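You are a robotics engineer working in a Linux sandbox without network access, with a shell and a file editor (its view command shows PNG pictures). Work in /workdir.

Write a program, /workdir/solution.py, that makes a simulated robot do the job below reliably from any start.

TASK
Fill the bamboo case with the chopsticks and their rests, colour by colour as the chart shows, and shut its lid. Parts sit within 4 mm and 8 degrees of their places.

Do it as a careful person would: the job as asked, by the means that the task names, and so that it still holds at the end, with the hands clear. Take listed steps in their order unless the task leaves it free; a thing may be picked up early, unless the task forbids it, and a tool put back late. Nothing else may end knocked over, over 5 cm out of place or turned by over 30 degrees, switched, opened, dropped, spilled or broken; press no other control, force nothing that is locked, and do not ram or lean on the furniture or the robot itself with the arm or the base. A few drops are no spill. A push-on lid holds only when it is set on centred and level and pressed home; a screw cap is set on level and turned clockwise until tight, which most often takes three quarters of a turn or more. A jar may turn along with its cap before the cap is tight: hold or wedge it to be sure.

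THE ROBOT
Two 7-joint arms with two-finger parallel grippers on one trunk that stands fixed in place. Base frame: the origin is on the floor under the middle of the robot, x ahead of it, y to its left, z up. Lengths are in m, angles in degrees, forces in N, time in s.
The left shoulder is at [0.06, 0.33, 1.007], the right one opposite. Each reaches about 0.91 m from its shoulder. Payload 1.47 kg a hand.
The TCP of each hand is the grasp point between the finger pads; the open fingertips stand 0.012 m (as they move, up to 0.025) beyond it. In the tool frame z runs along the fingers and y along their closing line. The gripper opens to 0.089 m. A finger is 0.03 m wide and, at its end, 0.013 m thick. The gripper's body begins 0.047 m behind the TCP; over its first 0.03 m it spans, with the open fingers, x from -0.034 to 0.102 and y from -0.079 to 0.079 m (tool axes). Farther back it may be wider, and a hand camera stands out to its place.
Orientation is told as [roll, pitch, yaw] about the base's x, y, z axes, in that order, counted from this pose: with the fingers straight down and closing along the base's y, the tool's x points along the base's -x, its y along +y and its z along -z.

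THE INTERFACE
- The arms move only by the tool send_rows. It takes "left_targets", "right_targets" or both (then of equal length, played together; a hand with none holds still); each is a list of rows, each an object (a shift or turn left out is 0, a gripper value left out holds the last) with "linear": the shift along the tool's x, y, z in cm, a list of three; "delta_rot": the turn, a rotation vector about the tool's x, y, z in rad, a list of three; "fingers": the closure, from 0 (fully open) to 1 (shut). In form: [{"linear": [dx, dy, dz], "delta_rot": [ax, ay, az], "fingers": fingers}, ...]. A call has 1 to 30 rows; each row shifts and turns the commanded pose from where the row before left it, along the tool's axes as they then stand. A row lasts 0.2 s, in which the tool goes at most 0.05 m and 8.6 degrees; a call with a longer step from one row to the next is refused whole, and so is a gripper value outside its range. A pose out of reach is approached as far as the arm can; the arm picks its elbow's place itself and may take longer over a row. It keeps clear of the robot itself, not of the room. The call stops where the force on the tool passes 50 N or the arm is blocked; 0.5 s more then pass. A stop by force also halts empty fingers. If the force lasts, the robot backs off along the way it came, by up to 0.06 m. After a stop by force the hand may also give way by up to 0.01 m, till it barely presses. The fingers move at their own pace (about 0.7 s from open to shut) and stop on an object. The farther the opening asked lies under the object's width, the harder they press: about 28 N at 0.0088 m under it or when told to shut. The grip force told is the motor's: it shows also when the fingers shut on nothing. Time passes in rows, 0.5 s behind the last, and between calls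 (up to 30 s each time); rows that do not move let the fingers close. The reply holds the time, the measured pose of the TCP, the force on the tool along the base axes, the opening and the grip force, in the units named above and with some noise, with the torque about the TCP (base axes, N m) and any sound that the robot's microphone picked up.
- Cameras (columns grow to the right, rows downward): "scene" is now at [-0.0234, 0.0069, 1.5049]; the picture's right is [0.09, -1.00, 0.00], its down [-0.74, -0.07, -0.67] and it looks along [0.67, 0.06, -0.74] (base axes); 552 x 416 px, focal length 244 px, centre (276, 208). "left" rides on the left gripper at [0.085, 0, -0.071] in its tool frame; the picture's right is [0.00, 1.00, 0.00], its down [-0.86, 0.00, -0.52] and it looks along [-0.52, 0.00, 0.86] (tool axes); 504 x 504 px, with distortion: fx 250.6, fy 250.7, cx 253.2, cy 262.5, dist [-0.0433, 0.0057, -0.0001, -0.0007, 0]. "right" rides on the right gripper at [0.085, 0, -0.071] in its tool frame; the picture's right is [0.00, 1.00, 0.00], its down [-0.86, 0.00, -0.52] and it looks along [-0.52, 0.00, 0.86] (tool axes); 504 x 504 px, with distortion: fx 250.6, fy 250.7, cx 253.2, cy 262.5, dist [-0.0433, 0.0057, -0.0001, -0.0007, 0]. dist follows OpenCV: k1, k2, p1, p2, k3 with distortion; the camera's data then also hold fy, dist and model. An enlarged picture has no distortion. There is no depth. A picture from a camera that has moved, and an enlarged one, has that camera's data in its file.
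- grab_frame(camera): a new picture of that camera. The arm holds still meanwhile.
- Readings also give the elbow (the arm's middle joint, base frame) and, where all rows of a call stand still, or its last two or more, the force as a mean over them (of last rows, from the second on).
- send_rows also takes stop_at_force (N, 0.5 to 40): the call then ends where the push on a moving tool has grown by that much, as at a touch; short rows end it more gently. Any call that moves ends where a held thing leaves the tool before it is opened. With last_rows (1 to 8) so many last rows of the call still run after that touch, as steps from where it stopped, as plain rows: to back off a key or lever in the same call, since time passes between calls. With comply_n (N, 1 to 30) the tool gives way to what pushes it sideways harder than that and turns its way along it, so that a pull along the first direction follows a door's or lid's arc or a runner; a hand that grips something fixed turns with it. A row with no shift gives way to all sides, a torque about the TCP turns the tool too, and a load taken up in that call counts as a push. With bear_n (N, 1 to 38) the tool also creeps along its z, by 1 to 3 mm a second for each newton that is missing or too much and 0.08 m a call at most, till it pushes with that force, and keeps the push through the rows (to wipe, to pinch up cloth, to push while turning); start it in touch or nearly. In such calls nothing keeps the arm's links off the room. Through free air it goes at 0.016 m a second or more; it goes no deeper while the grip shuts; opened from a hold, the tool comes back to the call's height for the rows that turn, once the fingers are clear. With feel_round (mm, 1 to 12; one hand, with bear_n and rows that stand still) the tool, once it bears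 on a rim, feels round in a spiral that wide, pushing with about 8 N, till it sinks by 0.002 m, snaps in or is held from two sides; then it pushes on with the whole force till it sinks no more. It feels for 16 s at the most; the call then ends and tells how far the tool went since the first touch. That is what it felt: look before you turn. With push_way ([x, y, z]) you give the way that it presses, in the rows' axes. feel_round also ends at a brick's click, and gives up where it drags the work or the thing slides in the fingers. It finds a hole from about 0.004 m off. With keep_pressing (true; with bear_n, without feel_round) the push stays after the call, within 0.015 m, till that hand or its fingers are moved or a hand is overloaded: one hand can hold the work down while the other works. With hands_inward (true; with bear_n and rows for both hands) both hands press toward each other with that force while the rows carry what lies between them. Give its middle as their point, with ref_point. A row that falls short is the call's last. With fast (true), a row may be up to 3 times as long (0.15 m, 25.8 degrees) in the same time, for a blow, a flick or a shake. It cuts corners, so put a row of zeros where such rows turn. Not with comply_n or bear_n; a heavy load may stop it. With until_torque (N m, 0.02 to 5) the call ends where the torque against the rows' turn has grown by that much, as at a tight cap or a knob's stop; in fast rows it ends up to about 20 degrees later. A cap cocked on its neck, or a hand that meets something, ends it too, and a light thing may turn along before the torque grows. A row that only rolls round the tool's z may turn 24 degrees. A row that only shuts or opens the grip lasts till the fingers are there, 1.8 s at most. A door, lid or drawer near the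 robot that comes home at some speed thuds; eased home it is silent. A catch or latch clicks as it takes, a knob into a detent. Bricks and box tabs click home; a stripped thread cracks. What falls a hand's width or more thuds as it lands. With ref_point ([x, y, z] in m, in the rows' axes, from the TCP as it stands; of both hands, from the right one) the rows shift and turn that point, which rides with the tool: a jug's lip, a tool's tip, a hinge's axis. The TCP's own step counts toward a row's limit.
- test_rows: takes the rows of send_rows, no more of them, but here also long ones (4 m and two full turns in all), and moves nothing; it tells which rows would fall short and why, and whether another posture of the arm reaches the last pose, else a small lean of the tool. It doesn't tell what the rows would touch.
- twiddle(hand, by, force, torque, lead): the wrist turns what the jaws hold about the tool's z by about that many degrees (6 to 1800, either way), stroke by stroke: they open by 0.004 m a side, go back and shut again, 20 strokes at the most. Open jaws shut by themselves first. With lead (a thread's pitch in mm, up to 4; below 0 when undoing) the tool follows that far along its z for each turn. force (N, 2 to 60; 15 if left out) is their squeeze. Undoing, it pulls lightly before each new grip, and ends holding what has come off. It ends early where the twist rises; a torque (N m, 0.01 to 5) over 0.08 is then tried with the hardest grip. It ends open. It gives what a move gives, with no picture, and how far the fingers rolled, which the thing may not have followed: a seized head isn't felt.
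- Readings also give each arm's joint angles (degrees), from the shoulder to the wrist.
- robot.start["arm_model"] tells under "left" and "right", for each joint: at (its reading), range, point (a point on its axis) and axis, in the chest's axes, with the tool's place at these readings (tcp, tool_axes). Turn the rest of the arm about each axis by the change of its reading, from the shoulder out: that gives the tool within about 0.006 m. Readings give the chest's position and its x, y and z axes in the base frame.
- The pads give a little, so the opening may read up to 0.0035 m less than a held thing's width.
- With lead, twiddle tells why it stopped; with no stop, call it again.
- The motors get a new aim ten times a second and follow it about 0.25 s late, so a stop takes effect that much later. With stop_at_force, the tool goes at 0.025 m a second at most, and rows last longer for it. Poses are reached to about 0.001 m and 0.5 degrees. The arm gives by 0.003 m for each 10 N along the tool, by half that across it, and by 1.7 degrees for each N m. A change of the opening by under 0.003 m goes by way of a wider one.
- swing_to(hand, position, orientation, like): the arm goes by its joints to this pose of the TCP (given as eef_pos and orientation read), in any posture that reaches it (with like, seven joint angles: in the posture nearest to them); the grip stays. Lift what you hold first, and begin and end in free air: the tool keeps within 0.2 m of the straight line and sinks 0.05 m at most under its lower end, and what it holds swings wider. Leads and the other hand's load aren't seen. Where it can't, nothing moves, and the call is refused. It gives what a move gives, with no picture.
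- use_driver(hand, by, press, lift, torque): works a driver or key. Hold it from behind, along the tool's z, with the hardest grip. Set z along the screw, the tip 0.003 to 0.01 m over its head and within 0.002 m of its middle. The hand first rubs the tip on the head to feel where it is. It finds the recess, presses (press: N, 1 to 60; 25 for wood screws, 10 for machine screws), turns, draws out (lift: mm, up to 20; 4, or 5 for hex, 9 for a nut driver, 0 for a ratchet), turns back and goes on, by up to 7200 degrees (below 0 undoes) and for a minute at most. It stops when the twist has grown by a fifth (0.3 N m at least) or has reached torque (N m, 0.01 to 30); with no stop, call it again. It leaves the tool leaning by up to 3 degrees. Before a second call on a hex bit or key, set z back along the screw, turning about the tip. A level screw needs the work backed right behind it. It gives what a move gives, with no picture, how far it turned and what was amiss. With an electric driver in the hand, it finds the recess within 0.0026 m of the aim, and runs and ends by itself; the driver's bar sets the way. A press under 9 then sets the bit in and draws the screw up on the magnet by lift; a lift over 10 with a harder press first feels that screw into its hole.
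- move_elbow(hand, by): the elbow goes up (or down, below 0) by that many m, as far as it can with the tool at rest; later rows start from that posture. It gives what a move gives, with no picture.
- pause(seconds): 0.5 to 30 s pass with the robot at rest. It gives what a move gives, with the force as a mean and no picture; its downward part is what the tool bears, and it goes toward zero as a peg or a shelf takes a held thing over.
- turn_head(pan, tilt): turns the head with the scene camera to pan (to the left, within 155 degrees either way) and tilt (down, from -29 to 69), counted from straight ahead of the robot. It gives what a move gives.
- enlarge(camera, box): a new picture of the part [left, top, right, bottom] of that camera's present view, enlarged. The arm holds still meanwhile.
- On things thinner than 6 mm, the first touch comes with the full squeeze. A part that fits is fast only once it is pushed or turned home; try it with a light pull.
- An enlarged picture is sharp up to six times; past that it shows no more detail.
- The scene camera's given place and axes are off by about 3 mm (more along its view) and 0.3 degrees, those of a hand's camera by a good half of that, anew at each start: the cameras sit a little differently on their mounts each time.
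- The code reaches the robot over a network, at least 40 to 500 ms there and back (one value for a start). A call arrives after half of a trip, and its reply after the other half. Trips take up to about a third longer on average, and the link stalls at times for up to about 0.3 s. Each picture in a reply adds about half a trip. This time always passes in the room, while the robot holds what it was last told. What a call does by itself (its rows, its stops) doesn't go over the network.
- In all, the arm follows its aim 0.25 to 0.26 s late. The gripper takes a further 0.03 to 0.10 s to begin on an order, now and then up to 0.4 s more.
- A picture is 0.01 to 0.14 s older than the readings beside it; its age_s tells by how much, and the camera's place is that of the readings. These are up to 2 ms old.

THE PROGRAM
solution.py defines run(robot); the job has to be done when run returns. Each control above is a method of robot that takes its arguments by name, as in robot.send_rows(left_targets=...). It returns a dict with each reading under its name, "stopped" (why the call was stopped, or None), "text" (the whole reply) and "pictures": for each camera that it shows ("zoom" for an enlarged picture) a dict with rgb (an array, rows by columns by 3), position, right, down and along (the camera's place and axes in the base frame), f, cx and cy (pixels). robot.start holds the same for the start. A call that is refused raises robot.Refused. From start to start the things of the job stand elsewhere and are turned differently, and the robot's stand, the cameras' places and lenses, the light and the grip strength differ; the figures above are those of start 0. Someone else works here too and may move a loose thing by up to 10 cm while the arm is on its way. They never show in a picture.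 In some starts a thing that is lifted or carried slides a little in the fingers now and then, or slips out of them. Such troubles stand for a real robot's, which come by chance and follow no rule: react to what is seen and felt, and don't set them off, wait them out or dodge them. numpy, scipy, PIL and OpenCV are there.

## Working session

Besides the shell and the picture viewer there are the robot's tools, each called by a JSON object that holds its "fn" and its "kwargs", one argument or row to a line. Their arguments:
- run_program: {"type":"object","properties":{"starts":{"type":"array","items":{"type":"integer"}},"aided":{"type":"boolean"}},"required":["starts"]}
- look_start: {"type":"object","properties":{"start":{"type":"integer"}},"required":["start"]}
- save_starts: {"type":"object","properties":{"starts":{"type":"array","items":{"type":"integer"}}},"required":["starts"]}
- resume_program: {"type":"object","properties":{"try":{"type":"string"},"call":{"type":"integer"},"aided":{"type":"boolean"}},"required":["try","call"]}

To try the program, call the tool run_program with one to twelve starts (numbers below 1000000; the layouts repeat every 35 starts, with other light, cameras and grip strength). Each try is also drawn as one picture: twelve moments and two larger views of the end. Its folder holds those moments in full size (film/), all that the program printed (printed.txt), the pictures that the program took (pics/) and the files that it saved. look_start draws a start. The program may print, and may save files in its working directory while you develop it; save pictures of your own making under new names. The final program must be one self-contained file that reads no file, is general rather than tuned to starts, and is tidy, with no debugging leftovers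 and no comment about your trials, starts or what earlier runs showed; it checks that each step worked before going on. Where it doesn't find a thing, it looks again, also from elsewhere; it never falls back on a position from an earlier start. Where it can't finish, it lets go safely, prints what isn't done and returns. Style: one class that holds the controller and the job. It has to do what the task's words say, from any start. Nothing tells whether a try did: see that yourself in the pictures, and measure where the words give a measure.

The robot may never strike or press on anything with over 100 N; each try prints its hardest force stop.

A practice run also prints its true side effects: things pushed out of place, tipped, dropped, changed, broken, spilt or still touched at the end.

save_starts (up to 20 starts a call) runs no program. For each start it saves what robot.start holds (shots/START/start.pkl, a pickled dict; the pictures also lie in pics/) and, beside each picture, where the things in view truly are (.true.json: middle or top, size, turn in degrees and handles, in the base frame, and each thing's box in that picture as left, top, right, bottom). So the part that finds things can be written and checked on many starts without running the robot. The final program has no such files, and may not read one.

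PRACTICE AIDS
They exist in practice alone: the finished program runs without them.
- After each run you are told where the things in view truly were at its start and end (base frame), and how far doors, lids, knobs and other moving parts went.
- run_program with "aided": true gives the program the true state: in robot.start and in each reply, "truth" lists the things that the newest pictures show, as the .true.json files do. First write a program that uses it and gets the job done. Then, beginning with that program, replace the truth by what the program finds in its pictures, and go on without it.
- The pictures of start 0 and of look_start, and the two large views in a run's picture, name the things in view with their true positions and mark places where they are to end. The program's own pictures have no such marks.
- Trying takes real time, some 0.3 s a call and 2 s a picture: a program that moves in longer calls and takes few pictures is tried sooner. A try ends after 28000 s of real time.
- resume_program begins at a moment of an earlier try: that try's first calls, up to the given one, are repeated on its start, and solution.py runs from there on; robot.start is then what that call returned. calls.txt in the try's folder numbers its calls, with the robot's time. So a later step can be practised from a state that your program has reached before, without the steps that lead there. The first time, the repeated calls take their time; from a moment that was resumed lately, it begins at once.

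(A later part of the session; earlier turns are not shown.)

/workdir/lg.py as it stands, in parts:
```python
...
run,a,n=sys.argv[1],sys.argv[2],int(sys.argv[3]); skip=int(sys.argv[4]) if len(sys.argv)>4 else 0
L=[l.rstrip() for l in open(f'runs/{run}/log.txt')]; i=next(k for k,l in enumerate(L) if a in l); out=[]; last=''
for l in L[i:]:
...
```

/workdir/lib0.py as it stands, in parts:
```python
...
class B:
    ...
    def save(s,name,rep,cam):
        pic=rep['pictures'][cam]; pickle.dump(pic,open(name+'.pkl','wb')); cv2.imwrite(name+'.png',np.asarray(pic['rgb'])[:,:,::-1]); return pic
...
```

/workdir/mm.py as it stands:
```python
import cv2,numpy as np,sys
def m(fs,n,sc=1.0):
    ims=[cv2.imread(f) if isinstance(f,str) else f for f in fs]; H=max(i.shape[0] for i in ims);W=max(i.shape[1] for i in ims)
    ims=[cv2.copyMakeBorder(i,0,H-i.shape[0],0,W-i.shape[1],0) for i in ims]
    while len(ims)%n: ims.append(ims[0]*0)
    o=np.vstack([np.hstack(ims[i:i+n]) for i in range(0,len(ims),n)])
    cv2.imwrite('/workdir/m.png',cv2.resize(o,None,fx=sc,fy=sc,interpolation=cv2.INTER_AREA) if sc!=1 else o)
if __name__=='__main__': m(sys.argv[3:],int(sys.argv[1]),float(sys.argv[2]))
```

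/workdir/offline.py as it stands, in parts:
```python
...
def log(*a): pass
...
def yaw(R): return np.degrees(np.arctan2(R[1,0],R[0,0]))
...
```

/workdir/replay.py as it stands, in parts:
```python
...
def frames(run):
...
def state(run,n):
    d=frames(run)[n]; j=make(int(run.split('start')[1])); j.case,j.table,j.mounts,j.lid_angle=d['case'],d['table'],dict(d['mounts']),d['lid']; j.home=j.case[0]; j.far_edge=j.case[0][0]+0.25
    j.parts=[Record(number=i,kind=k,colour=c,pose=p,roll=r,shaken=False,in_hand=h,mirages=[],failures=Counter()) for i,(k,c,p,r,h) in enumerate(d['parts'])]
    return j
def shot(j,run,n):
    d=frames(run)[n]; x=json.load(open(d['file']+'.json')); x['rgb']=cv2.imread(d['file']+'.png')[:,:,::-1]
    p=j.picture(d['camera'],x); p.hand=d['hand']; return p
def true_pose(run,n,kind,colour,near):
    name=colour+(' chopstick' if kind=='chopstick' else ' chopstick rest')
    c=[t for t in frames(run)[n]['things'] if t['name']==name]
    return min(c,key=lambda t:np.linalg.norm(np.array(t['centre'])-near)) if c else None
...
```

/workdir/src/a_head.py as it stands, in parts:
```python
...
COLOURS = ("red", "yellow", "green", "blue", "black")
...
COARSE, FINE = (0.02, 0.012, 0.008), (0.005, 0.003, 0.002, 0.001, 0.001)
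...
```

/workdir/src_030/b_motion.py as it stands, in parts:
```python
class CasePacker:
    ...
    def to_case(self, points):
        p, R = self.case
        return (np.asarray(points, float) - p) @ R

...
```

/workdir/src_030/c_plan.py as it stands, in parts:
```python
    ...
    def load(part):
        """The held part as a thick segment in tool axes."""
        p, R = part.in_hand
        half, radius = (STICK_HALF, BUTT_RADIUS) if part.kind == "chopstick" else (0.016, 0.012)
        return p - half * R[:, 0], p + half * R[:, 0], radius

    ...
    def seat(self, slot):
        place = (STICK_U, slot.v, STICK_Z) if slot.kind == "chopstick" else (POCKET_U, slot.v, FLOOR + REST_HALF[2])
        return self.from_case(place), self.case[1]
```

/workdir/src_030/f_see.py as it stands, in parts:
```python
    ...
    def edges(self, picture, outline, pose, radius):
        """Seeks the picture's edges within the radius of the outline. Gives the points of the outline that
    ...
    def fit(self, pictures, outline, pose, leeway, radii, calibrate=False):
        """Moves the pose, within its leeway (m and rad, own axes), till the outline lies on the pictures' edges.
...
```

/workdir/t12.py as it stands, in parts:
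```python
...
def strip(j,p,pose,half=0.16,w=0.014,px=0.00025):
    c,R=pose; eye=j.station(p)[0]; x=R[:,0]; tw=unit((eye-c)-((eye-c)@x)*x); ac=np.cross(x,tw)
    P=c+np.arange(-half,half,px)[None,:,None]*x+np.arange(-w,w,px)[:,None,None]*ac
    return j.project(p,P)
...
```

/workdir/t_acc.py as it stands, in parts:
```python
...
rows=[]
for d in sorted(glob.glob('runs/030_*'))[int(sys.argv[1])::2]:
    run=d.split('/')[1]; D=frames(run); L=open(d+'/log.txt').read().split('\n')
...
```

View /workdir/m.png

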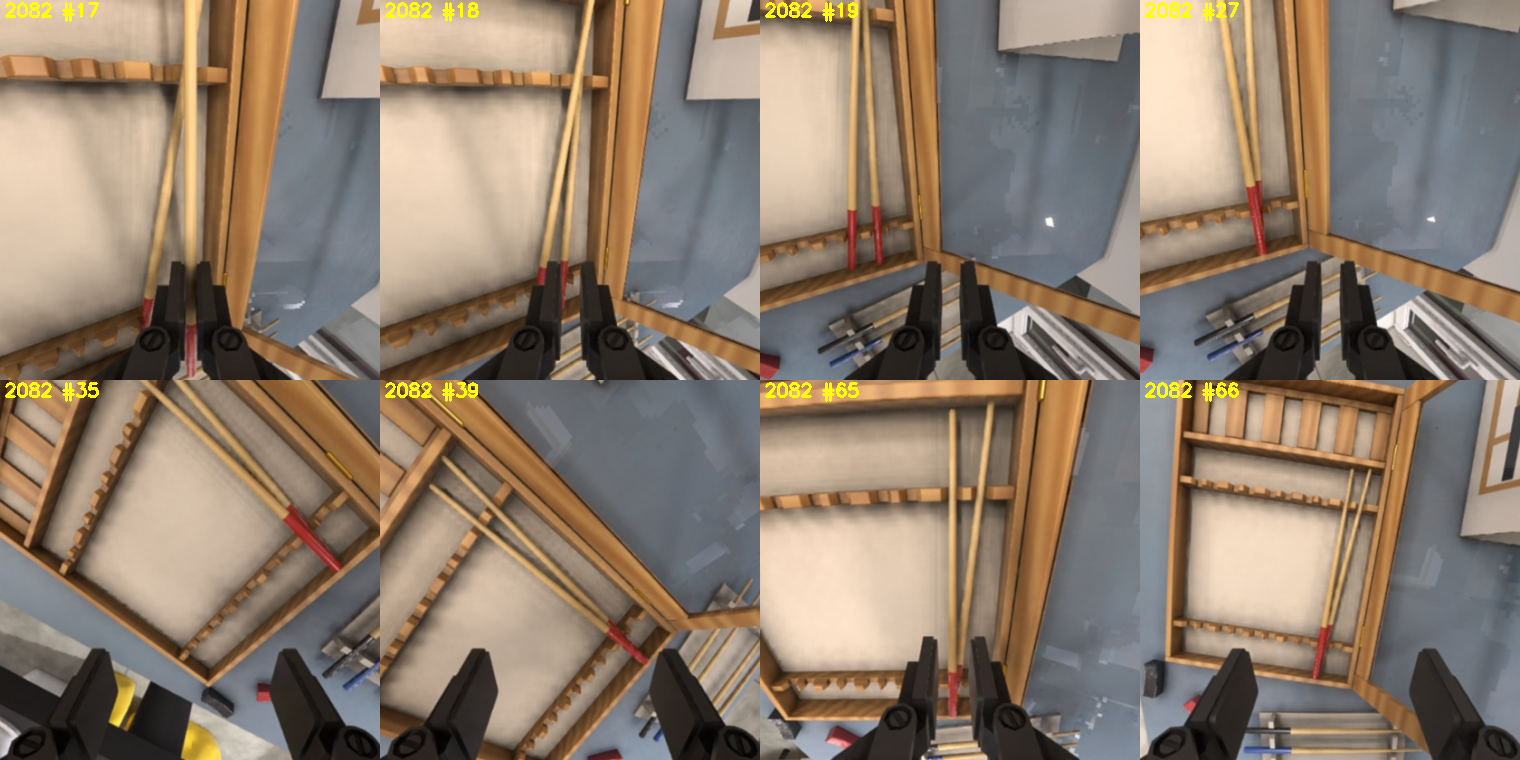

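```bash
cd /workdir && cat > t_ord.py <<'E'
from replay import *
rows=[]
runs=sorted(glob.glob('runs/030_*')+glob.glob('runs/034_*'))[int(sys.argv[1])::2]
for d in runs:
    run=d.split('/')[1]; D=frames(run); L=[l for l in open(d+'/log.txt').read().split('\n')]
    seen=0
    for i,(a,b) in enumerate(zip(L,L[1:])):
        if not('      #' in a and b.startswith('    case') and float(b.split()[-1])>0.65): continue
        n=int(a.split('#')[1]); held=[p for p in D[n]['parts'] if p[4] is not None]
        if not held or not D[n]['file'] or n>170: continue
        j=state(run,n); P=shot(j,run,n); j.case=j.fit([P],j.case_outline,j.case,(3e-4,3e-4,0,0,0,15e-4),FINE[1:])
        for q in j.parts:
            if not q.pose or q.in_hand is not None: continue
            sl=[s for s in j.slots if s.kind==q.kind and np.linalg.norm(j.seat(s)[0]-q.pose[0])<0.0015 and abs(q.pose[0][2]-j.seat(s)[0][2])<1e-6]
            if not sl: continue
            q.pose=j.seat(sl[0]); t=true_pose(run,n,q.kind,q.colour,q.pose[0])
            off=1000*(np.array(t['centre'])-q.pose[0])@q.pose[1] if t else np.full(3,np.nan); dy=(t['yaw']-yaw(q.pose[1])+90)%180-90 if t else np.nan
            o=partial(j.part_outline,q); r=[]
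            for pose in (q.pose,j.fit([P],o,q.pose,(0.002,0.001,0,0,0,0.01),FINE[1:])):
                E=j.edges(P,o,pose,0.0015); good=abs(E.miss)<np.maximum(0.001*np.linalg.norm(E.gradient,axis=1),1.0); w=E.colours=='wood'
                r+=[good[w].sum(),w.sum(),good[~w].sum(),(~w).sum()] if len(good) else [0]*4
            rows.append([int(run[-4:]),n,q.kind=='rest',COLOURS.index(q.colour),1000*(sl[0].v-j.to_case(P.hand[0][0])[1]),*off,dy,*r])
np.save(f'ord{sys.argv[1]}.npy',np.array(rows,float))
E
(python t_ord.py 0 &  python t_ord.py 1; wait); cat > t_ord2.py <<'E'
import numpy as np
np.set_printoptions(suppress=True,linewidth=200)
A=np.vstack([np.load(f'ord{i}.npy') for i in (0,1)])
def sh(g,n,m=16): return (g+np.maximum(m-n,0))/np.maximum(n,m)
stray=(abs(A[:,5])>6)|(abs(A[:,6])>5)|(abs(A[:,8])>4); ok=(abs(A[:,5])<4)&(abs(A[:,6])<3)&(abs(A[:,8])<2.5)&(A[:,7]<2)&(A[:,0]<2070)
for name,k in (('raw',9),('fit',13)):
    w,c=sh(A[:,k],A[:,k+1]),sh(A[:,k+2],A[:,k+3]); m=np.minimum(w,c); allm=sh(A[:,k]+A[:,k+2],A[:,k+1]+A[:,k+3])
    for kind in (0,1):
        K=ok&(A[:,2]==kind); print(name,kind,K.sum(),*[(n,np.percentile(x[K],[0,0.3,1,3,10]).round(2)) for n,x in (('min',m),('wood',w),('all',allm))])
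    S=stray&(A[:,2]==0); print(' strays',S.sum(),'min',np.sort(m[S]).round(2)[::2],'wood',np.sort(w[S]).round(2)[::2])
print(A[ok&(m<0.35)][:,[0,1,2,3,4,13,14,15,16]].astype(int)[:30])
E
python t_ord2.py; cat runs/030*/log.txt runs/02[46]*/log.txt | grep lowered | python -c "
import sys,re,numpy as np
v=[(float(re.findall(r'\[([^\]]*)\]',l)[0].split()[2]),l.strip().endswith('True')) for l in sys.stdin]; v=np.array(v); print(len(v),v[:,1].sum(),np.sort(v[:,0])[-12:])"
```

```text
raw 0 937 ('min', array([0.  , 0.  , 0.  , 0.06, 0.39])) ('wood', array([0.  , 0.  , 0.  , 0.06, 0.53])) ('all', array([0.  , 0.05, 0.08, 0.24, 0.57]))
raw 1 371 ('min', array([0.  , 0.35, 0.46, 0.62, 0.78])) ('wood', array([1., 1., 1., 1., 1.])) ('all', array([0.  , 0.35, 0.46, 0.62, 0.78]))
 strays 36 min [0.   0.   0.   0.   0.   0.   0.   0.05 0.06 0.09 0.11 0.12 0.17 0.22 0.27 0.36 0.46 0.88] wood [0.   0.   0.   0.   0.   0.   0.03 0.05 0.08 0.1  0.12 0.17 0.22 0.25 0.31 0.36 0.56 1.  ]
fit 0 937 ('min', array([0.15, 0.31, 0.52, 0.63, 0.88])) ('wood', array([0.37, 0.58, 0.71, 0.81, 1.  ])) ('all', array([0.53, 0.6 , 0.67, 0.75, 0.91]))
fit 1 371 ('min', array([0.72, 0.86, 0.88, 0.97, 1.  ])) ('wood', array([1., 1., 1., 1., 1.])) ('all', array([0.72, 0.86, 0.88, 0.97, 1.  ]))
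 strays 36 min [0.   0.   0.   0.   0.   0.06 0.09 0.23 0.25 0.28 0.3  0.36 0.38 0.44 0.47 0.58 0.76 0.94] wood [0.   0.   0.   0.   0.   0.06 0.09 0.24 0.25 0.3  0.31 0.36 0.44 0.56 0.9  1.   1.   1.  ]
[[2030   49    0    2   25   27   29    6   21]
 [2030   68    0    3   23   29   29    7   25]
 [2036   49    0    2   23   24   31    3   20]
 [2046   49    0    2   20   23   23    0   11]
 [2033   93    0    4  -24   23   30    9   28]]
148 2.0 [1.3 1.4 1.4 1.4 1.4 1.5 1.5 1.8 1.9 2.2 2.5 3.3]
```

```bash
cd /workdir && ls && wc -l src/*.py && md5sum solution.py sol_031.py && cat fin.py mk.sh dev_j.py
```

```text
acc0.npy
acc1.npy
dev_a.py
dev_b.py
dev_c.py
dev_d.py
dev_e.py
dev_f.py
dev_g.py
dev_h.py
dev_head.py
dev_i.py
dev_j.py
drop_m.py
drops.py
ed.py
ends.py
ev.py
fin.py
fit28.pkl
full.pkl
lg.py
lib0.py
m.png
m2.png
meas.py
meas2.py
meas3.py
meas4.py
mk.sh
mm.py
mont.py
o1.txt
o2.txt
off_lid.py
offline.py
ord0.npy
ord1.npy
pics
pm.py
rect.py
replay.py
runs
sh.py
shots
sm.py
sol_027.py
sol_031.py
sol_before_tidy.py
solution.py
src
src_017
src_019
src_022
src_023
src_025
src_027
src_029
src_030
src_pre_e3
st.py
start0
t1.py
t10.py
t11.py
t12.py
t13.py
t14.py
t15.py
t16.py
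t17.py
t18.py
t2.py
t3.py
t4.py
t5.py
t6.py
t7.py
t8.py
t9.py
t_acc.py
t_acc2.py
t_b.py
t_b2.py
t_b3.py
t_b4.py
t_bay.py
t_blk.py
t_cal.py
t_case.py
t_chart.py
t_clr.py
t_col.py
t_col2.py
t_div.py
t_drop.py
t_ex.py
t_full.py
t_gap.py
t_hov.py
t_lev.py
t_lid.py
t_ord.py
t_ord2.py
t_p.py
t_part.py
t_plan.py
t_rec.py
t_reg.py
t_res.py
t_rg.py
t_rg2.py
t_rg3.py
t_s2.py
t_settle.py
t_slope.py
t_spot.py
t_sv.py
t_u.py
t_up.py
t_y.py
tab.py
tr.py
trail.py
wrap.py
   137 src/a_head.py
   406 src/b_motion.py
   217 src/c_plan.py
   206 src/d_act.py
   103 src/e_lid.py
   260 src/f_see.py
   285 src/g_find.py
   343 src/h_job.py
  1957 total
47a5606dbb12a888b4c05a3275a56a45  solution.py
47a5606dbb12a888b4c05a3275a56a45  sol_031.py
# builds the final solution.py from src without the debug calls
import glob,re,ast
src=''.join(open(f).read() for f in sorted(glob.glob('/workdir/src/*.py')))
out=[]
for l in src.split('\n'):
    s=l.strip()
    if s.startswith('log(') or re.match(r'if .*: log\(',s) or re.match(r'\w+ = \w+; log\(',s): continue
    out.append(l)
s='\n'.join(out).rstrip('\n')+'\n\n\ndef run(robot):\n    CasePacker(robot).do_job()\n'
assert not re.search(r'(?<![.\w])log\(',s) and 'self.err' not in s and 'sound(' not in s
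ast.parse(s)
open('/workdir/solution.py','w').write(s)
print(len(s.split('\n')),'lines; longest',max(map(len,s.split('\n'))))
cd /workdir; cat src/*.py ${1:-dev_d.py} > solution.py; python -c "import solution" ; rm -f log.txt dump.pkl


import time, traceback, pickle
_DUMP = open('dump.pkl', 'wb')
T0 = time.time()
_LOG = open('log.txt', 'w')
def log(*a):
    print(*a, file=_LOG, flush=True)

def sound(r):
    return [l for l in r['text'].split('\n') if 'heard' in l.lower()]

class Dev(CasePacker):
    things = []
    count = 0
    def snap(self, camera):
        r = self.robot.grab_frame(camera=camera)
        t = r.get('truth') or []
        self.things = t['things'] if isinstance(t, dict) else t
        p = self.picture(camera, r["pictures"][camera])
        pickle.dump(dict(n=self.count, camera=camera, eye=p.eye, hand=p.hand, case=self.case, table=self.table, mounts=dict(self.mounts), lid=self.lid_angle,
                         parts=[(q.kind, q.colour, q.pose, q.roll, q.in_hand if self.held.get(camera) is q else None) for q in self.parts], things=self.things), _DUMP); _DUMP.flush()
        log('      #%d' % self.count); self.count += 1
        return p
    def probe(self, hand):
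        P = [self.snap(hand)]
        return 'case %.2f lid %.2f' % (self.match(P, self.case_outline, self.case, 1.0), self.match(P, self.lid_outline, self.lid_pose(self.lid_angle), 1.0))
    def err(self, part, pose):
        name = part.colour + (' chopstick' if part.kind == 'chopstick' else ' chopstick rest')
        c = [t for t in self.things if t['name'] == name]
        if not c: return ''
        t = min(c, key=lambda t: np.linalg.norm(np.array(t['centre']) - pose[0]))
        y = np.degrees(np.arctan2(pose[1][1, 0], pose[1][0, 0]))
        return 'TRUE-est %s yaw %.1f tilt %s z %s' % (np.round(1000 * (np.array(t['centre']) - pose[0]) @ level_axes(pose[1][:, 0]), 1), (t['yaw'] - y + 90) % 180 - 90, t['tilt'], t['foot_top_z'])


class Faulty(Dev):
    rng = None
    def setup(self):
        if self.rng is None:
            self.rng = np.random.default_rng(int(1e6 * self.case[0][0]) % 100000)
            self.moves = {int(self.rng.integers(1, 9)), int(self.rng.integers(10, 16))}
            self.stray = int(self.rng.choice([0, 1, 3, 4, 6, 7, 9, 10]))
            log('SETUP', self.moves, self.stray)
    def shove(self):
        n = sum(bool(s.part) for s in self.slots)
        if n in self.moves:
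            self.moves.discard(n)
            a, r = self.rng.uniform(0, 6.3), self.rng.uniform(0.015, 0.06)
            shift = np.array([r * np.cos(a), r * np.sin(a), 0]); d = self.rng.normal(0, 4)
            self.home = self.home + shift
            self.place_case((self.case[0] + shift, turn('z', d) @ self.case[1]))
            log('    INJECTED SHOVE at', n, np.round(1000 * shift), '%.1f' % d)
            return True
    def put(self, plan):
        anchor = self.to_case(plan.drop.pose[0]), self.case[1].T @ plan.drop.pose[1]
        if self.in_case(plan.drop.pose[0]) and self.shove():
            plan.drop.pose = self.from_case(anchor[0]), self.case[1] @ anchor[1]
        return super().put(plan)
    def shut_lid(self):
        self.shove()
        return super().shut_lid()
    def carry_out(self, plan):
        self.setup()
        n = sum(bool(s.part) for s in self.slots)
        if n == self.stray and plan.part.kind == 'chopstick' and self.in_case(plan.drop.pose[0]) and n not in self.moves:
            p, R = plan.drop.pose
            S = turn('z', self.rng.uniform(-16, 16)) @ R
            q = p + 0.012 * UP - 0.003 * R[:, 0] - self.rng.uniform(0.015, 0.035) * R[:, 1]
            old, plan.drop.pose = plan.drop.pose, (q, S)
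            if self.take(plan) and self.put(plan):
                self.stray = -1
                log('    INJECTED STRAY', plan.part.colour)
                plan.part.pose, plan.part.shaken = plan.seat, False
            return
        return super().carry_out(plan)

def run(robot):
    np.set_printoptions(suppress=True, linewidth=250)
    try:
        Faulty(robot).do_job()
    except Exception:
        log(traceback.format_exc())
    log('END %.0f' % (time.time() - T0))
```

```bash
cd /workdir && cat src/a_head.py src/h_job.py
```

```text
"""Packs a bamboo gift case with chopsticks and rests as its chart shows, and shuts the lid."""
from collections import Counter
from contextlib import suppress
from functools import partial, reduce
from itertools import groupby, islice, product
from types import SimpleNamespace as Record

import cv2
import numpy as np
from scipy.sparse.csgraph import dijkstra
from scipy.spatial.distance import cdist
from scipy.spatial.transform import Rotation

MM = 0.001
UP = np.array([0.0, 0.0, 1.0])
FINGERS_DOWN = np.diag([-1.0, 1.0, -1.0])
HANDS = {"left": 1, "right": -1}
COLOURS = ("red", "yellow", "green", "blue", "black")

# The arm and its gripper.
UPPER_ARM, FOREARM, FOREARM_KINK = 0.2977, 0.3512, np.radians(12.7)
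WRIST_BACK, WRIST_OFFSET = 0.2468, 0.076
FULL_OPENING, WIDE = 0.0888, 0.08
HAND_CAMERA = np.array([0.085, 0.0, -0.071])
PARKED_JOINTS, READY_JOINTS = [-40, -25, 0, 127, 0, 77, -40], [-17, 18, 0, 80, 0, 82, -17]
MOUNT_LEEWAY = (0.003,) * 3 + (0.005,) * 3
HAND_BOXES = MM * np.array([        # x, y, z ranges in tool axes: housing, plug, camera, flange
    [-34, 34, -54, 54, -155, -46], [-56, -30, -20, 20, -120, -78],
    [30, 110, -17, 17, -125, -62], [-42, 42, -50, 50, -230, -150]])

# The case, in its own axes: u from the pockets to the coloured ends, v toward the hinge, z up.
HALF_U, HALF_V, WALL, RIM, FLOOR = 0.153, 0.107, 0.006, 0.0268, 0.0055
DIVIDER_U, DIVIDER_TOP, RAILS_U, TEETH_TOP = -0.0844, 0.0248, (-0.042, 0.108), 0.024
BAYS_U = (-0.0632, 0.129)
POCKET_U, POCKET_HALF, POCKET_TOP = -0.1168, (0.0233, 0.00925), 0.0095
ROW_PITCH, PAIR_HALF, STICK_U, STICK_Z = 0.038, 0.008, 0.0328, 0.018
HINGE_V, HINGE_Z, LID_LENGTH, LID_THICK, LID_FRAME = 0.1076, 0.0276, 0.213, 0.006, 0.02
LID_OPEN, LID_SHUT = 120.0, 2.0
CASE_BOX = np.array([[-HALF_U, -HALF_V, -1.0], [HALF_U, HALF_V, 1.0]])
CASE_BOXES = np.array(
    [[u - 0.003, u + 0.003, -HALF_V, HALF_V, 0, top] for u, top in (
        (0.003 - HALF_U, RIM), (HALF_U - 0.003, RIM), (DIVIDER_U, DIVIDER_TOP),
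        (RAILS_U[0], TEETH_TOP), (RAILS_U[1], TEETH_TOP))]
    + [[-HALF_U, HALF_U, v - 0.003, v + 0.003, 0, RIM] for v in (0.003 - HALF_V, HALF_V - 0.003)]
    + [[u - 0.0035, u + 0.0035, -HALF_V, HALF_V, 0, POCKET_TOP] for u in (POCKET_U - 0.0268, POCKET_U + 0.0268)]
    + [[-HALF_U, DIVIDER_U, v - 0.00975, v + 0.00975, 0, POCKET_TOP] for v in ROW_PITCH * np.arange(-2.5, 3)])
LID_BOX = np.array([[-HALF_U, HALF_U, -LID_LENGTH, 0, 0, LID_THICK]])
LID_BARS = np.array([[u, u + LID_FRAME, -LID_LENGTH, 0, 0, LID_THICK] for u in (-HALF_U, HALF_U - LID_FRAME)]
                    + [[-HALF_U, HALF_U, y - LID_FRAME, y, 0, LID_THICK] for y in (0, LID_FRAME - LID_LENGTH)])

# The parts. A chopstick's x runs toward its coloured end, a rest's z toward its saddle.
STICK_HALF, BAND_START, BUTT_RADIUS, POINT_RADIUS = 0.1125, 0.0525, 0.0036, 0.0017
REST_HALF, SADDLE, REST_ROLLS = np.array([0.022, 0.008, 0.0085]), 0.004, (0, 90, 180, 270)
RACK_RAIL, CHART_MIDDLE = 0.074, 0.115

# The ways of working.
LID_REACH, WEDGE, NOTCH, SLIDE, STICK_DIP, PATIENCE = 0.009, 52.0, 0.007, 0.038, 0.0278, 5000
POCKET_TRIES = MM * np.array([(0, 0, 0), (1.7, 0, 0), (-1.7, 0, 0), (0, 1.3, 0), (0, -1.3, 0),
                              (3.4, 0, 0), (-3.4, 0, 0)])

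# Patterns as seen from above: a colour, a stroke (x, y to x, y in mm) that has it, and strokes beside it that don't.
CASE_PATTERN = [("wood", (-140, -104, 140, -104), (-140, -140, 140, -140), (-10, -70, 80, -70)),
                ("wood", (-10, 104, 80, 104), (-10, 65, 80, 65)), ("wood", (150, -95, 150, 95), (190, -95, 190, 95)),
                ("wood", (108, -80, 108, 80), (70, -80, 70, 80)), ("wood", (-42, -80, -42, 80), (0, -80, 0, 80)),
                ("wood", (-84, -80, -84, 80), (0, -80, 0, 80)), ("wood", (-150, -95, -150, 95), (-190, -95, -190, 95))]
STICK_PATTERN = [(None, (58, 0, 106, 0), (58, 8, 106, 8), (58, -8, 106, -8)), (None, (96, 0, 108, 0), (120, 0, 130, 0)),
                 (None, (56, 0, 68, 0), (32, 0, 44, 0)),
                 ("wood", (-100, 0, 45, 0), (-100, 8, 45, 8), (-100, -8, 45, -8))]
REST_PATTERN = [(None, (-17, side * 4, 17, side * 4), (-17, side * 18, 17, side * 18)) for side in (-1, 1)]
REST_PATTERN += [(None, (end * 15, -4, end * 15, 4), (end * 33, -4, end * 33, 4)) for end in (-1, 1)]
PACKED_SPANS = {"chopstick": ((92, 138), (-20, 40)), "rest": ((-132, -102), (-20, 40))}
DOUBTFUL = 0.7
COARSE, FINE = (0.02, 0.012, 0.008), (0.005, 0.003, 0.002, 0.001, 0.001)


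def unit(v):
    v = np.asarray(v, float)
    return v / (np.linalg.norm(v, axis=-1, keepdims=True) + 1e-12)


def turn(axis, degrees):
    """The rotation about an axis, given as a vector or as one of "x", "y", "z"."""
    axis = np.eye(3)["xyz".index(axis)] if isinstance(axis, str) else unit(axis)
    return cv2.Rodrigues(axis * np.radians(degrees))[0]


def rotvec(R):
    return Rotation.from_matrix(R).as_rotvec()


def angle_between(A, B):
    return np.degrees(np.arccos(np.clip((np.trace(A.T @ B) - 1) / 2, -1, 1)))


def level_axes(direction):
    """Axes with x along the direction and z as nearly upward as that allows."""
    x = unit(direction)
    y = unit(np.cross(UP, x))
    return np.stack([x, y, np.cross(x, y)], 1)


def is_askew(part):
    """Whether it is a rest that lies on none of its long faces."""
    return part.kind == "rest" and part.pose[1][2, 2] < 0.9999


def line(a, b, step):
    a, b = np.asarray(a, float), np.asarray(b, float)
    return np.linspace(a, b, int(np.linalg.norm(b - a) / step) + 2)


def stick_radius(x):
    return np.interp(x, [-STICK_HALF, BAND_START], [POINT_RADIUS, BUTT_RADIUS])


def fingertip(opening):
    """How far the fingertips stand beyond the TCP: they swing on 55 mm links."""
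    return np.sqrt(0.055 ** 2 - (opening / 2 - 0.009) ** 2) - 0.0298


def box_distance(points, low, high):
    d = np.maximum(low - points, points - high)
    return np.linalg.norm(np.maximum(d, 0), axis=-1) + np.minimum(d.max(-1), 0)


def crosses(points, eye, boxes):
    """Whether a box stands between each point and the eye."""
    way = (eye - points)[:, None] + 1e-12
    a, b = (boxes[:, ::2] - points[:, None]) / way, (boxes[:, 1::2] - points[:, None]) / way
    enter, leave = np.minimum(a, b).max(2), np.maximum(a, b).min(2)
    return (leave > np.maximum(enter, 0) + 0.001).any(1)


def segment_distance(points, a, b):
    t = np.clip((points - a) @ (b - a) / ((b - a) @ (b - a) + 1e-12), 0, 1)
    return np.linalg.norm(points - a - t[..., None] * (b - a), axis=-1)


    # ------------------------------------------------------------------ looking round

    def views(self, target, distance, count, hands=None, varied=False):
        """Pictures of the target from so many different places, taken by the nearest hand that can."""
        def difference(spot, other):
            turned = angle_between(spot.pose[1], other.pose[1])
            return np.linalg.norm(spot.eye - other.eye) + (0.003 if varied else -0.0005) * turned

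        for hand in hands or sorted(HANDS, key=lambda hand: np.linalg.norm(self.shoulder[hand] - target)):
            spots = self.viewpoints(hand, target, distance, (20, 40) if varied else (20,))
            yaw = self.heading(hand, self.aim[hand])[1]
            chosen = [min(spots, key=lambda spot: spot.lean + abs(spot.yaw - yaw) / 4)] if spots else []
            while 0 < len(chosen) < min(count, len(spots)):
                chosen.append(max(spots, key=lambda spot: min(difference(spot, other) for other in chosen)))
            pictures = self.shoot(hand, chosen)
            if pictures:
                return pictures
        return []

    def shoot(self, hand, spots):
        spots = sorted(spots, key=lambda spot: spot.yaw)
        return [self.snap(hand) for spot in spots if self.travel(hand, spot.pose, WIDE)]

    def overview(self):
        """The sharp scene picture of the work and the chart."""
        x, y, _ = self.case[0]
        return self.panorama([(x + ahead, y + side, self.table + height)
                              for ahead, height in ((-0.25, 0), (0.35, 0.2)) for side in (-0.45, 0.45)])

    def regain_case(self):
        """Finds the case and its lid anew, from afar and then closely. Gives the pictures."""
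        log('    REGAIN CASE')
        before = self.case[0]
        for count in range(4):
            for hand in HANDS:
                self.park(hand)
            scene = self.overview()
            afar = self.views(self.from_case([0, -0.04, 0.01]), 0.33, count) if count > 1 else []
            if any(self.spot_case(picture) for picture in afar + [scene]):
                self.spot_lid([scene])
                pictures = [scene] + self.views(self.from_case([0, -0.02, 0.01]), 0.25, 2)
                if self.track_case(pictures, FINE, 0.003):
                    self.spot_lid(pictures)
                    self.home = self.home + self.case[0] - before
                    return pictures
        raise RuntimeError("the case can't be found")

    def find_case(self):
        pan, tilt = self.robot.start["head pan, tilt"]
        for swing in 0, 30, -30:
            if swing:
                self.reading = self.robot.turn_head(pan=pan + swing, tilt=tilt)
            if self.spot_case(self.panorama()):
                self.table = self.case[0][2]
                return
        raise RuntimeError("the case can't be found")

    def calibrate(self, scene):
        """Learns from views of the case how the cameras sit on their mounts, and the height of the table."""
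        pictures = [scene]
        for hand in HANDS:
            pictures += self.views(self.from_case([0, -0.02, 0.01]), 0.27, 4, hands=[hand], varied=True)
        leeway = (0.02, 0.02, 0.01, 0, 0, 0.1)
        for radii in COARSE[1:], FINE[1:]:
            self.case = self.fit(pictures, self.case_outline, self.case, leeway, radii, calibrate=True)
        self.table = self.case[0][2]
        shares = [self.match([picture], self.case_outline, self.case) for picture in pictures]
        log('calibrated', np.round(shares, 2), np.round(1000 * self.case[0], 1), {c: np.round(1000 * m, 1) for c, m in self.mounts.items()})
        return min(shares[1:], default=0) > 0.6

    def read_chart(self, scene):
        _, chart = self.spot_chart(scene)
        for side in () if chart else (0.3, 0.0, -0.3):
            for picture in self.views(self.case[0] + [0.1, side, 0.1], 0.3, 4, varied=True):
                chart = chart or self.spot_chart(picture)[1]
            if chart:
                break
        else:
            if not chart:
                raise RuntimeError("the chart can't be read")
        order, (x, y, _) = chart
        self.far_edge = x - 0.06
        ys, zs = y + np.arange(-0.34, 0.45, 0.03), self.table + np.arange(0, 0.28, 0.03)
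        board = np.stack(np.broadcast_arrays(x, ys[:, None], zs), -1)
        self.fixtures.append(self.balls(board, 0.025))
        # Of a pair, the stick with less room beside it goes in first.
        self.slots = [Record(kind=kind, colour=colour, v=(2 - row) * ROW_PITCH + side * first * PAIR_HALF, part=None)
                      for row, (colour, first) in enumerate(zip(order, (1, 1, 1, 1, -1)))
                      for kind, side in (("chopstick", 1), ("chopstick", -1), ("rest", 0))]
        log('chart', order, x, y)

    def confirm(self, part, pictures=None):
        """Looks for the part in pictures from close by. Tells whether it is there, or can't be seen from there."""
        guess = part.pose
        log('  CLOSER')
        pictures = pictures or self.views(self.hallmark(part.kind, guess), 0.22, 2)
        pictures = [picture for picture in pictures if self.shows(picture, part.kind, guess)]
        if pictures and not self.spot_part(part, pictures, guess[0], 0.04, 0.55):
            log('  MIRAGE', part.colour, part.kind, guess[0])
            part.mirages.append(guess)
        return part.pose is not None

    def study(self, part):
        """Looks aslant from both sides at a part that may have fallen, and notes how it lies.
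        Which way up a level rest lies shows in the bow of its long edges."""
        def slant(spot):
            return unit(spot.eye - p) @ R[:, 1]

        def fit_of(roll):
            return sum(self.snugness(picture, lambda eye: self.rest_outline(part.colour, roll), part.pose)
                       for picture in pictures)

        def merit(hand):
            return np.ptp([0] + [slant(spot) for spot in spots[hand]]) - np.linalg.norm(self.shoulder[hand] - p)

        p, R = part.pose
        target = (p + self.hallmark(part.kind, part.pose)) / 2
        spots = {hand: self.viewpoints(hand, target, 0.17, (30, 45)) for hand in HANDS}
        hand = max(HANDS, key=merit)
        if not spots[hand]:
            return
        sides = [max(spots[hand], key=lambda spot: side * slant(spot) - abs(spot.yaw - 180) / 2000) for side in (-1, 1)]
        above = self.shoot(hand, [min(spots[hand], key=lambda spot: spot.lean + abs(spot.yaw - 180) / 20)])
        pictures = self.shoot(hand, sides)
        if self.confirm(part, above + pictures) and part.kind == "rest":
            part.roll = 0 if is_askew(part) else max(REST_ROLLS, key=lambda roll: fit_of(roll) + 0.06 * (roll == 0))
        if part.pose: log('    ROLL', part.colour, part.roll, 'tilt %.0f' % np.degrees(np.arccos(part.pose[1][2, 2])), np.round([fit_of(roll) for roll in REST_ROLLS], 2), np.round([slant(picture) for picture in pictures], 2), self.in_case(p), self.err(part, part.pose))

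    def find_parts(self, parts, pictures):
        """Seeks the lost ones among the parts in the pictures, and looks more closely where these leave a doubt."""
        middle = np.array([self.far_edge - 0.3, self.case[0][1]])
        for part in sorted((part for part in parts if not part.pose), key=lambda part: part.colour == "black"):
            for _ in range(2):
                share = self.spot_part(part, pictures, middle, np.array([0.3, 0.55]), 0.5)
                if not 0 < share < DOUBTFUL or self.confirm(part):
                    break
            if part.pose: log('  known', part.colour, part.kind, np.round(part.pose[0], 3), part.roll, self.err(part, part.pose))
        return all(part.pose for part in parts)

    def search(self, parts, near):
        """Looks for lost parts: first near the given place, then for all loose parts all over the table."""
        x, y, _ = self.case[0]
        places = [(x + ahead, y + side) for ahead in (-0.05, -0.2, 0.1) for side in (0.27, -0.27, 0.0)]
        log('  SEARCH', [(part.colour, part.kind) for part in parts if not part.pose], near)
        if self.find_parts(parts, self.views(np.array([*near[:2], self.table]), 0.27, 2)):
            return
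        scene = self.regain_case()[0]
        if self.find_parts(parts, [scene]):
            return
        for place in places:
            pictures = self.views(np.array([*place, self.table]), 0.27, 2)
            self.drop_mirages(pictures)
            if self.find_parts(self.loose_parts(), pictures + [scene]):
                return
        for part in parts:
            part.shaken |= not part.pose

    def loose_parts(self):
        return [part for part in self.parts if all(slot.part is not part for slot in self.slots)]

    def drop_mirages(self, pictures):
        """Forgets the parts whose places the pictures show empty."""
        for part in self.loose_parts():
            points = self.part_balls(part)[:, :3] + 0.004 * UP if part.pose else None
            if part.pose and any(self.in_sight(picture, points).all() for picture in pictures):
                if self.fit_part(part, pictures, part.pose).share < 0.3:
                    log('  GONE', part.colour, part.kind)
                    part.pose = None

    def survey(self):
        for hand in HANDS:
            self.unfold(hand)
        self.find_case()
        for _ in range(3):
            scene = self.overview()
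            self.mounts = {camera: np.zeros(6) for camera in self.mounts}
            if self.track_case([scene], FINE, 0.005) or self.spot_case(scene):
                self.spot_lid([scene])
                if not self.slots:
                    self.read_chart(scene)
                if self.calibrate(scene):
                    break
            for hand in HANDS:
                self.park(hand)
        else:
            raise RuntimeError("the cameras don't agree on where the case is")
        self.home = self.case[0]
        pictures = [scene]
        for side in -0.27, 0.27:
            pictures += self.views(self.case[0] + [-0.02, side, 0], 0.3, 2)
        self.spot_lid(pictures)
        if not self.find_parts(self.parts, pictures):
            self.search(self.parts, self.case[0])
        rails = np.vstack([line((x, -0.02, 0.003), (x, 0.02, 0.003), 0.004) for x in (-RACK_RAIL, RACK_RAIL)])
        self.fixtures += [self.balls(part.pose[0] + rails @ part.pose[1].T, 0.003)
                          for part in self.parts if part.pose and self.is_racked(part)]

    # ------------------------------------------------------------------ the job

    def is_seated(self, pose, slot, slack):
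        """Whether a part at this pose sits in the slot: neither end lies aside, or up on a wall."""
        (p, R), (q, S) = pose, self.seat(slot)
        half, stray, rise = (STICK_HALF, 0.004, 0.0045) if slot.kind == "chopstick" else (REST_HALF[0], 0.0045, 0.003)
        middle, way = (p - q) @ S, half * R[:, 0] @ S
        if slot.kind == "chopstick" and way[0] < 0:
            return False
        _, aside, high = np.array([1, abs(middle[1]), middle[2]]) + abs(way)
        return abs(middle[:2]).max() < 0.003 * slack and aside < stray * slack and high < rise

    def candidates(self, slot, near):
        """The loose parts that suit the slot. Lost ones are sought, first near the given place."""
        parts = [part for part in self.loose_parts() if (part.kind, part.colour) == (slot.kind, slot.colour)]
        for _ in range(3):
            if not all(part.pose for part in parts):
                self.search(parts, near)
            found = [part for part in parts if part.pose]
            for part in found:
                if part.shaken:
                    self.study(part)
            if all(part.pose for part in found):
                break
        return [part for part in parts if part.pose]

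    def fill(self, slot):
        """Brings a part of the slot's kind and colour to sit in it, unless another part that has left its slot
        turns out to come first. Tells whether either is so."""
        last, stuck = None, False
        for attempt in range(12):
            parts = self.candidates(slot, self.pose(last.hand)[0] if last else self.case[0])
            for part in parts:
                if not part.roll and self.is_seated(part.pose, slot, 1.5 if stuck else 1.0 if attempt < 3 else 1.3):
                    slot.part, part.pose = part, self.seat(slot)
                    log('  SEATED')
                    return True
            if not parts or self.reading["clock"] > PATIENCE:
                return False
            if attempt % 4 == 3 and not self.inspect():
                return True
            parts = [part for part in parts if self.in_case(part.pose[0]) or (last and part is last.part)] or parts
            seat = self.seat(slot)
            plans = [plan for plan in (self.plan_next(part, seat) for part in parts) if plan]
            if plans:
                last = max(plans, key=lambda plan: (plan.seat is not seat, plan.cost))
                plan = last; log(slot.colour, slot.kind, '%.3f' % slot.v, plan.hand, 'cost %.1f' % plan.cost, plan.grip.name, 'pitch %.0f' % np.degrees(np.arcsin(plan.grip.pose[1][0, 2])), 'rolls', plan.pick.roll, plan.drop.roll, 'direct' if plan.seat is seat else 'STOPOVER', 'clock', self.reading['clock'], '%.0f' % (time.time() - T0), 'droop %.3f' % self.droop(plan.hand))
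                self.carry_out(last)
            elif not stuck:
                self.confirm(parts[0])
            elif not self.make_room(parts[0], slot):
                if self.is_mirage(parts[0], parts[0].pose):
                    return False
                parts[0].mirages.append(parts[0].pose)
                parts[0].pose = None
            stuck = not plans
        return False

    def carry_out(self, plan):
        """Moves the part as planned, and looks how it lies then."""
        hand, part = plan.hand, plan.part
        if self.droop(hand) > 0.03 or part.failures:
            self.park(hand)
        if self.take(plan) and self.put(plan):
            hover = self.aim[hand]
            part.shaken |= not self.examine(hand, part, [hover, self.aside(hand, part, hover, self.opening(hand))])

    def make_room(self, part, slot):
        """Takes a neighbour out again, or shifts the case, so that the part can be brought to its slot.
        Tells whether there was a way."""
        plan = self.plan_clearing(part, slot)
        if plan:
            log('  CLEARING', plan.part.colour, plan.hand, plan.cost)
            for other in self.slots:
                other.part = None if other.part is plan.part else other.part
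            self.carry_out(plan)
            return True
        shift = self.plan_room(part, slot)
        log('  ROOM', shift)
        if shift is not None:
            self.slide_case(shift)
        return shift is not None

    def inspect(self):
        """Looks over the case and takes back the slots whose parts aren't seen in them. Tells whether all are."""
        def borne_out(slot, pictures):
            seen = self.fit_part(slot.part, pictures, self.seat(slot))
            log('  inspect', slot.colour, slot.kind, '%.2f' % seen.share, np.round(1000 * (seen.pose[0] - self.seat(slot)[0]) @ self.case[1], 1), np.round(np.degrees(rotvec(self.case[1].T @ seen.pose[1])), 1), self.err(slot.part, self.seat(slot)))
            return seen.share > 0.5 and self.is_seated(seen.pose, slot, 1.5)

        pictures = [picture for u in (-0.09, 0.06) for picture in self.views(self.from_case([u, -0.02, 0.01]), 0.22, 2)]
        if not (pictures and self.track_case(pictures)):
            pictures = self.regain_case()
        filled = [slot for slot in self.slots if slot.part]
        for slot in filled:
            if not (borne_out(slot, pictures) or borne_out(slot, self.views(slot.part.pose[0], 0.19, 3) or pictures)):
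                slot.part.pose, slot.part.shaken, slot.part = None, True, None
        return all(slot.part for slot in filled)

    def pack(self):
        for _ in range(3):
            given_up = []
            while waiting := [slot for slot in self.slots if not slot.part and slot not in given_up]:
                if not self.fill(waiting[0]):
                    given_up.append(waiting[0])
            if self.inspect() and not given_up:
                return
        missing = ["%s %s" % (slot.colour, slot.kind) for slot in self.slots if not slot.part]
        raise RuntimeError("not in its place: " + ", ".join(missing))

    def withdraw(self):
        """Lets go of what the hands hold and takes them away from the work."""
        for hand in HANDS:
            if self.held[hand]:
                self.set_down(hand)
        for hand in HANDS if self.case else ():
            if not self.is_parked(hand):
                self.move(hand, [self.backed(self.aim[hand], 0.04, 0.08)], touch=15)
                self.park(hand)

    def do_job(self):
        """Does the job. After a bump it draws back, looks anew and goes on."""
        for _ in range(4):
            try:
                self.withdraw()
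                if self.home is None:
                    self.survey()
                else:
                    self.regain_case()
                self.pack()
                self.shut_lid()
                print("Done: the case is packed and its lid is shut.")
                return
            except InterruptedError as bump:
                trouble = bump
                log('TROUBLE', bump)
            except Exception as error:      # whatever it is, the hands still have to let go and draw back
                trouble = error
                log('TROUBLE', traceback.format_exc())
                break
        with suppress(InterruptedError, self.robot.Refused):
            self.withdraw()
        log('NOT DONE', trouble)
        print("Not done: %s. %d of %d parts are packed and the lid isn't shut."
              % (trouble, len(self.parts) - len(self.loose_parts()), len(self.parts)))
```

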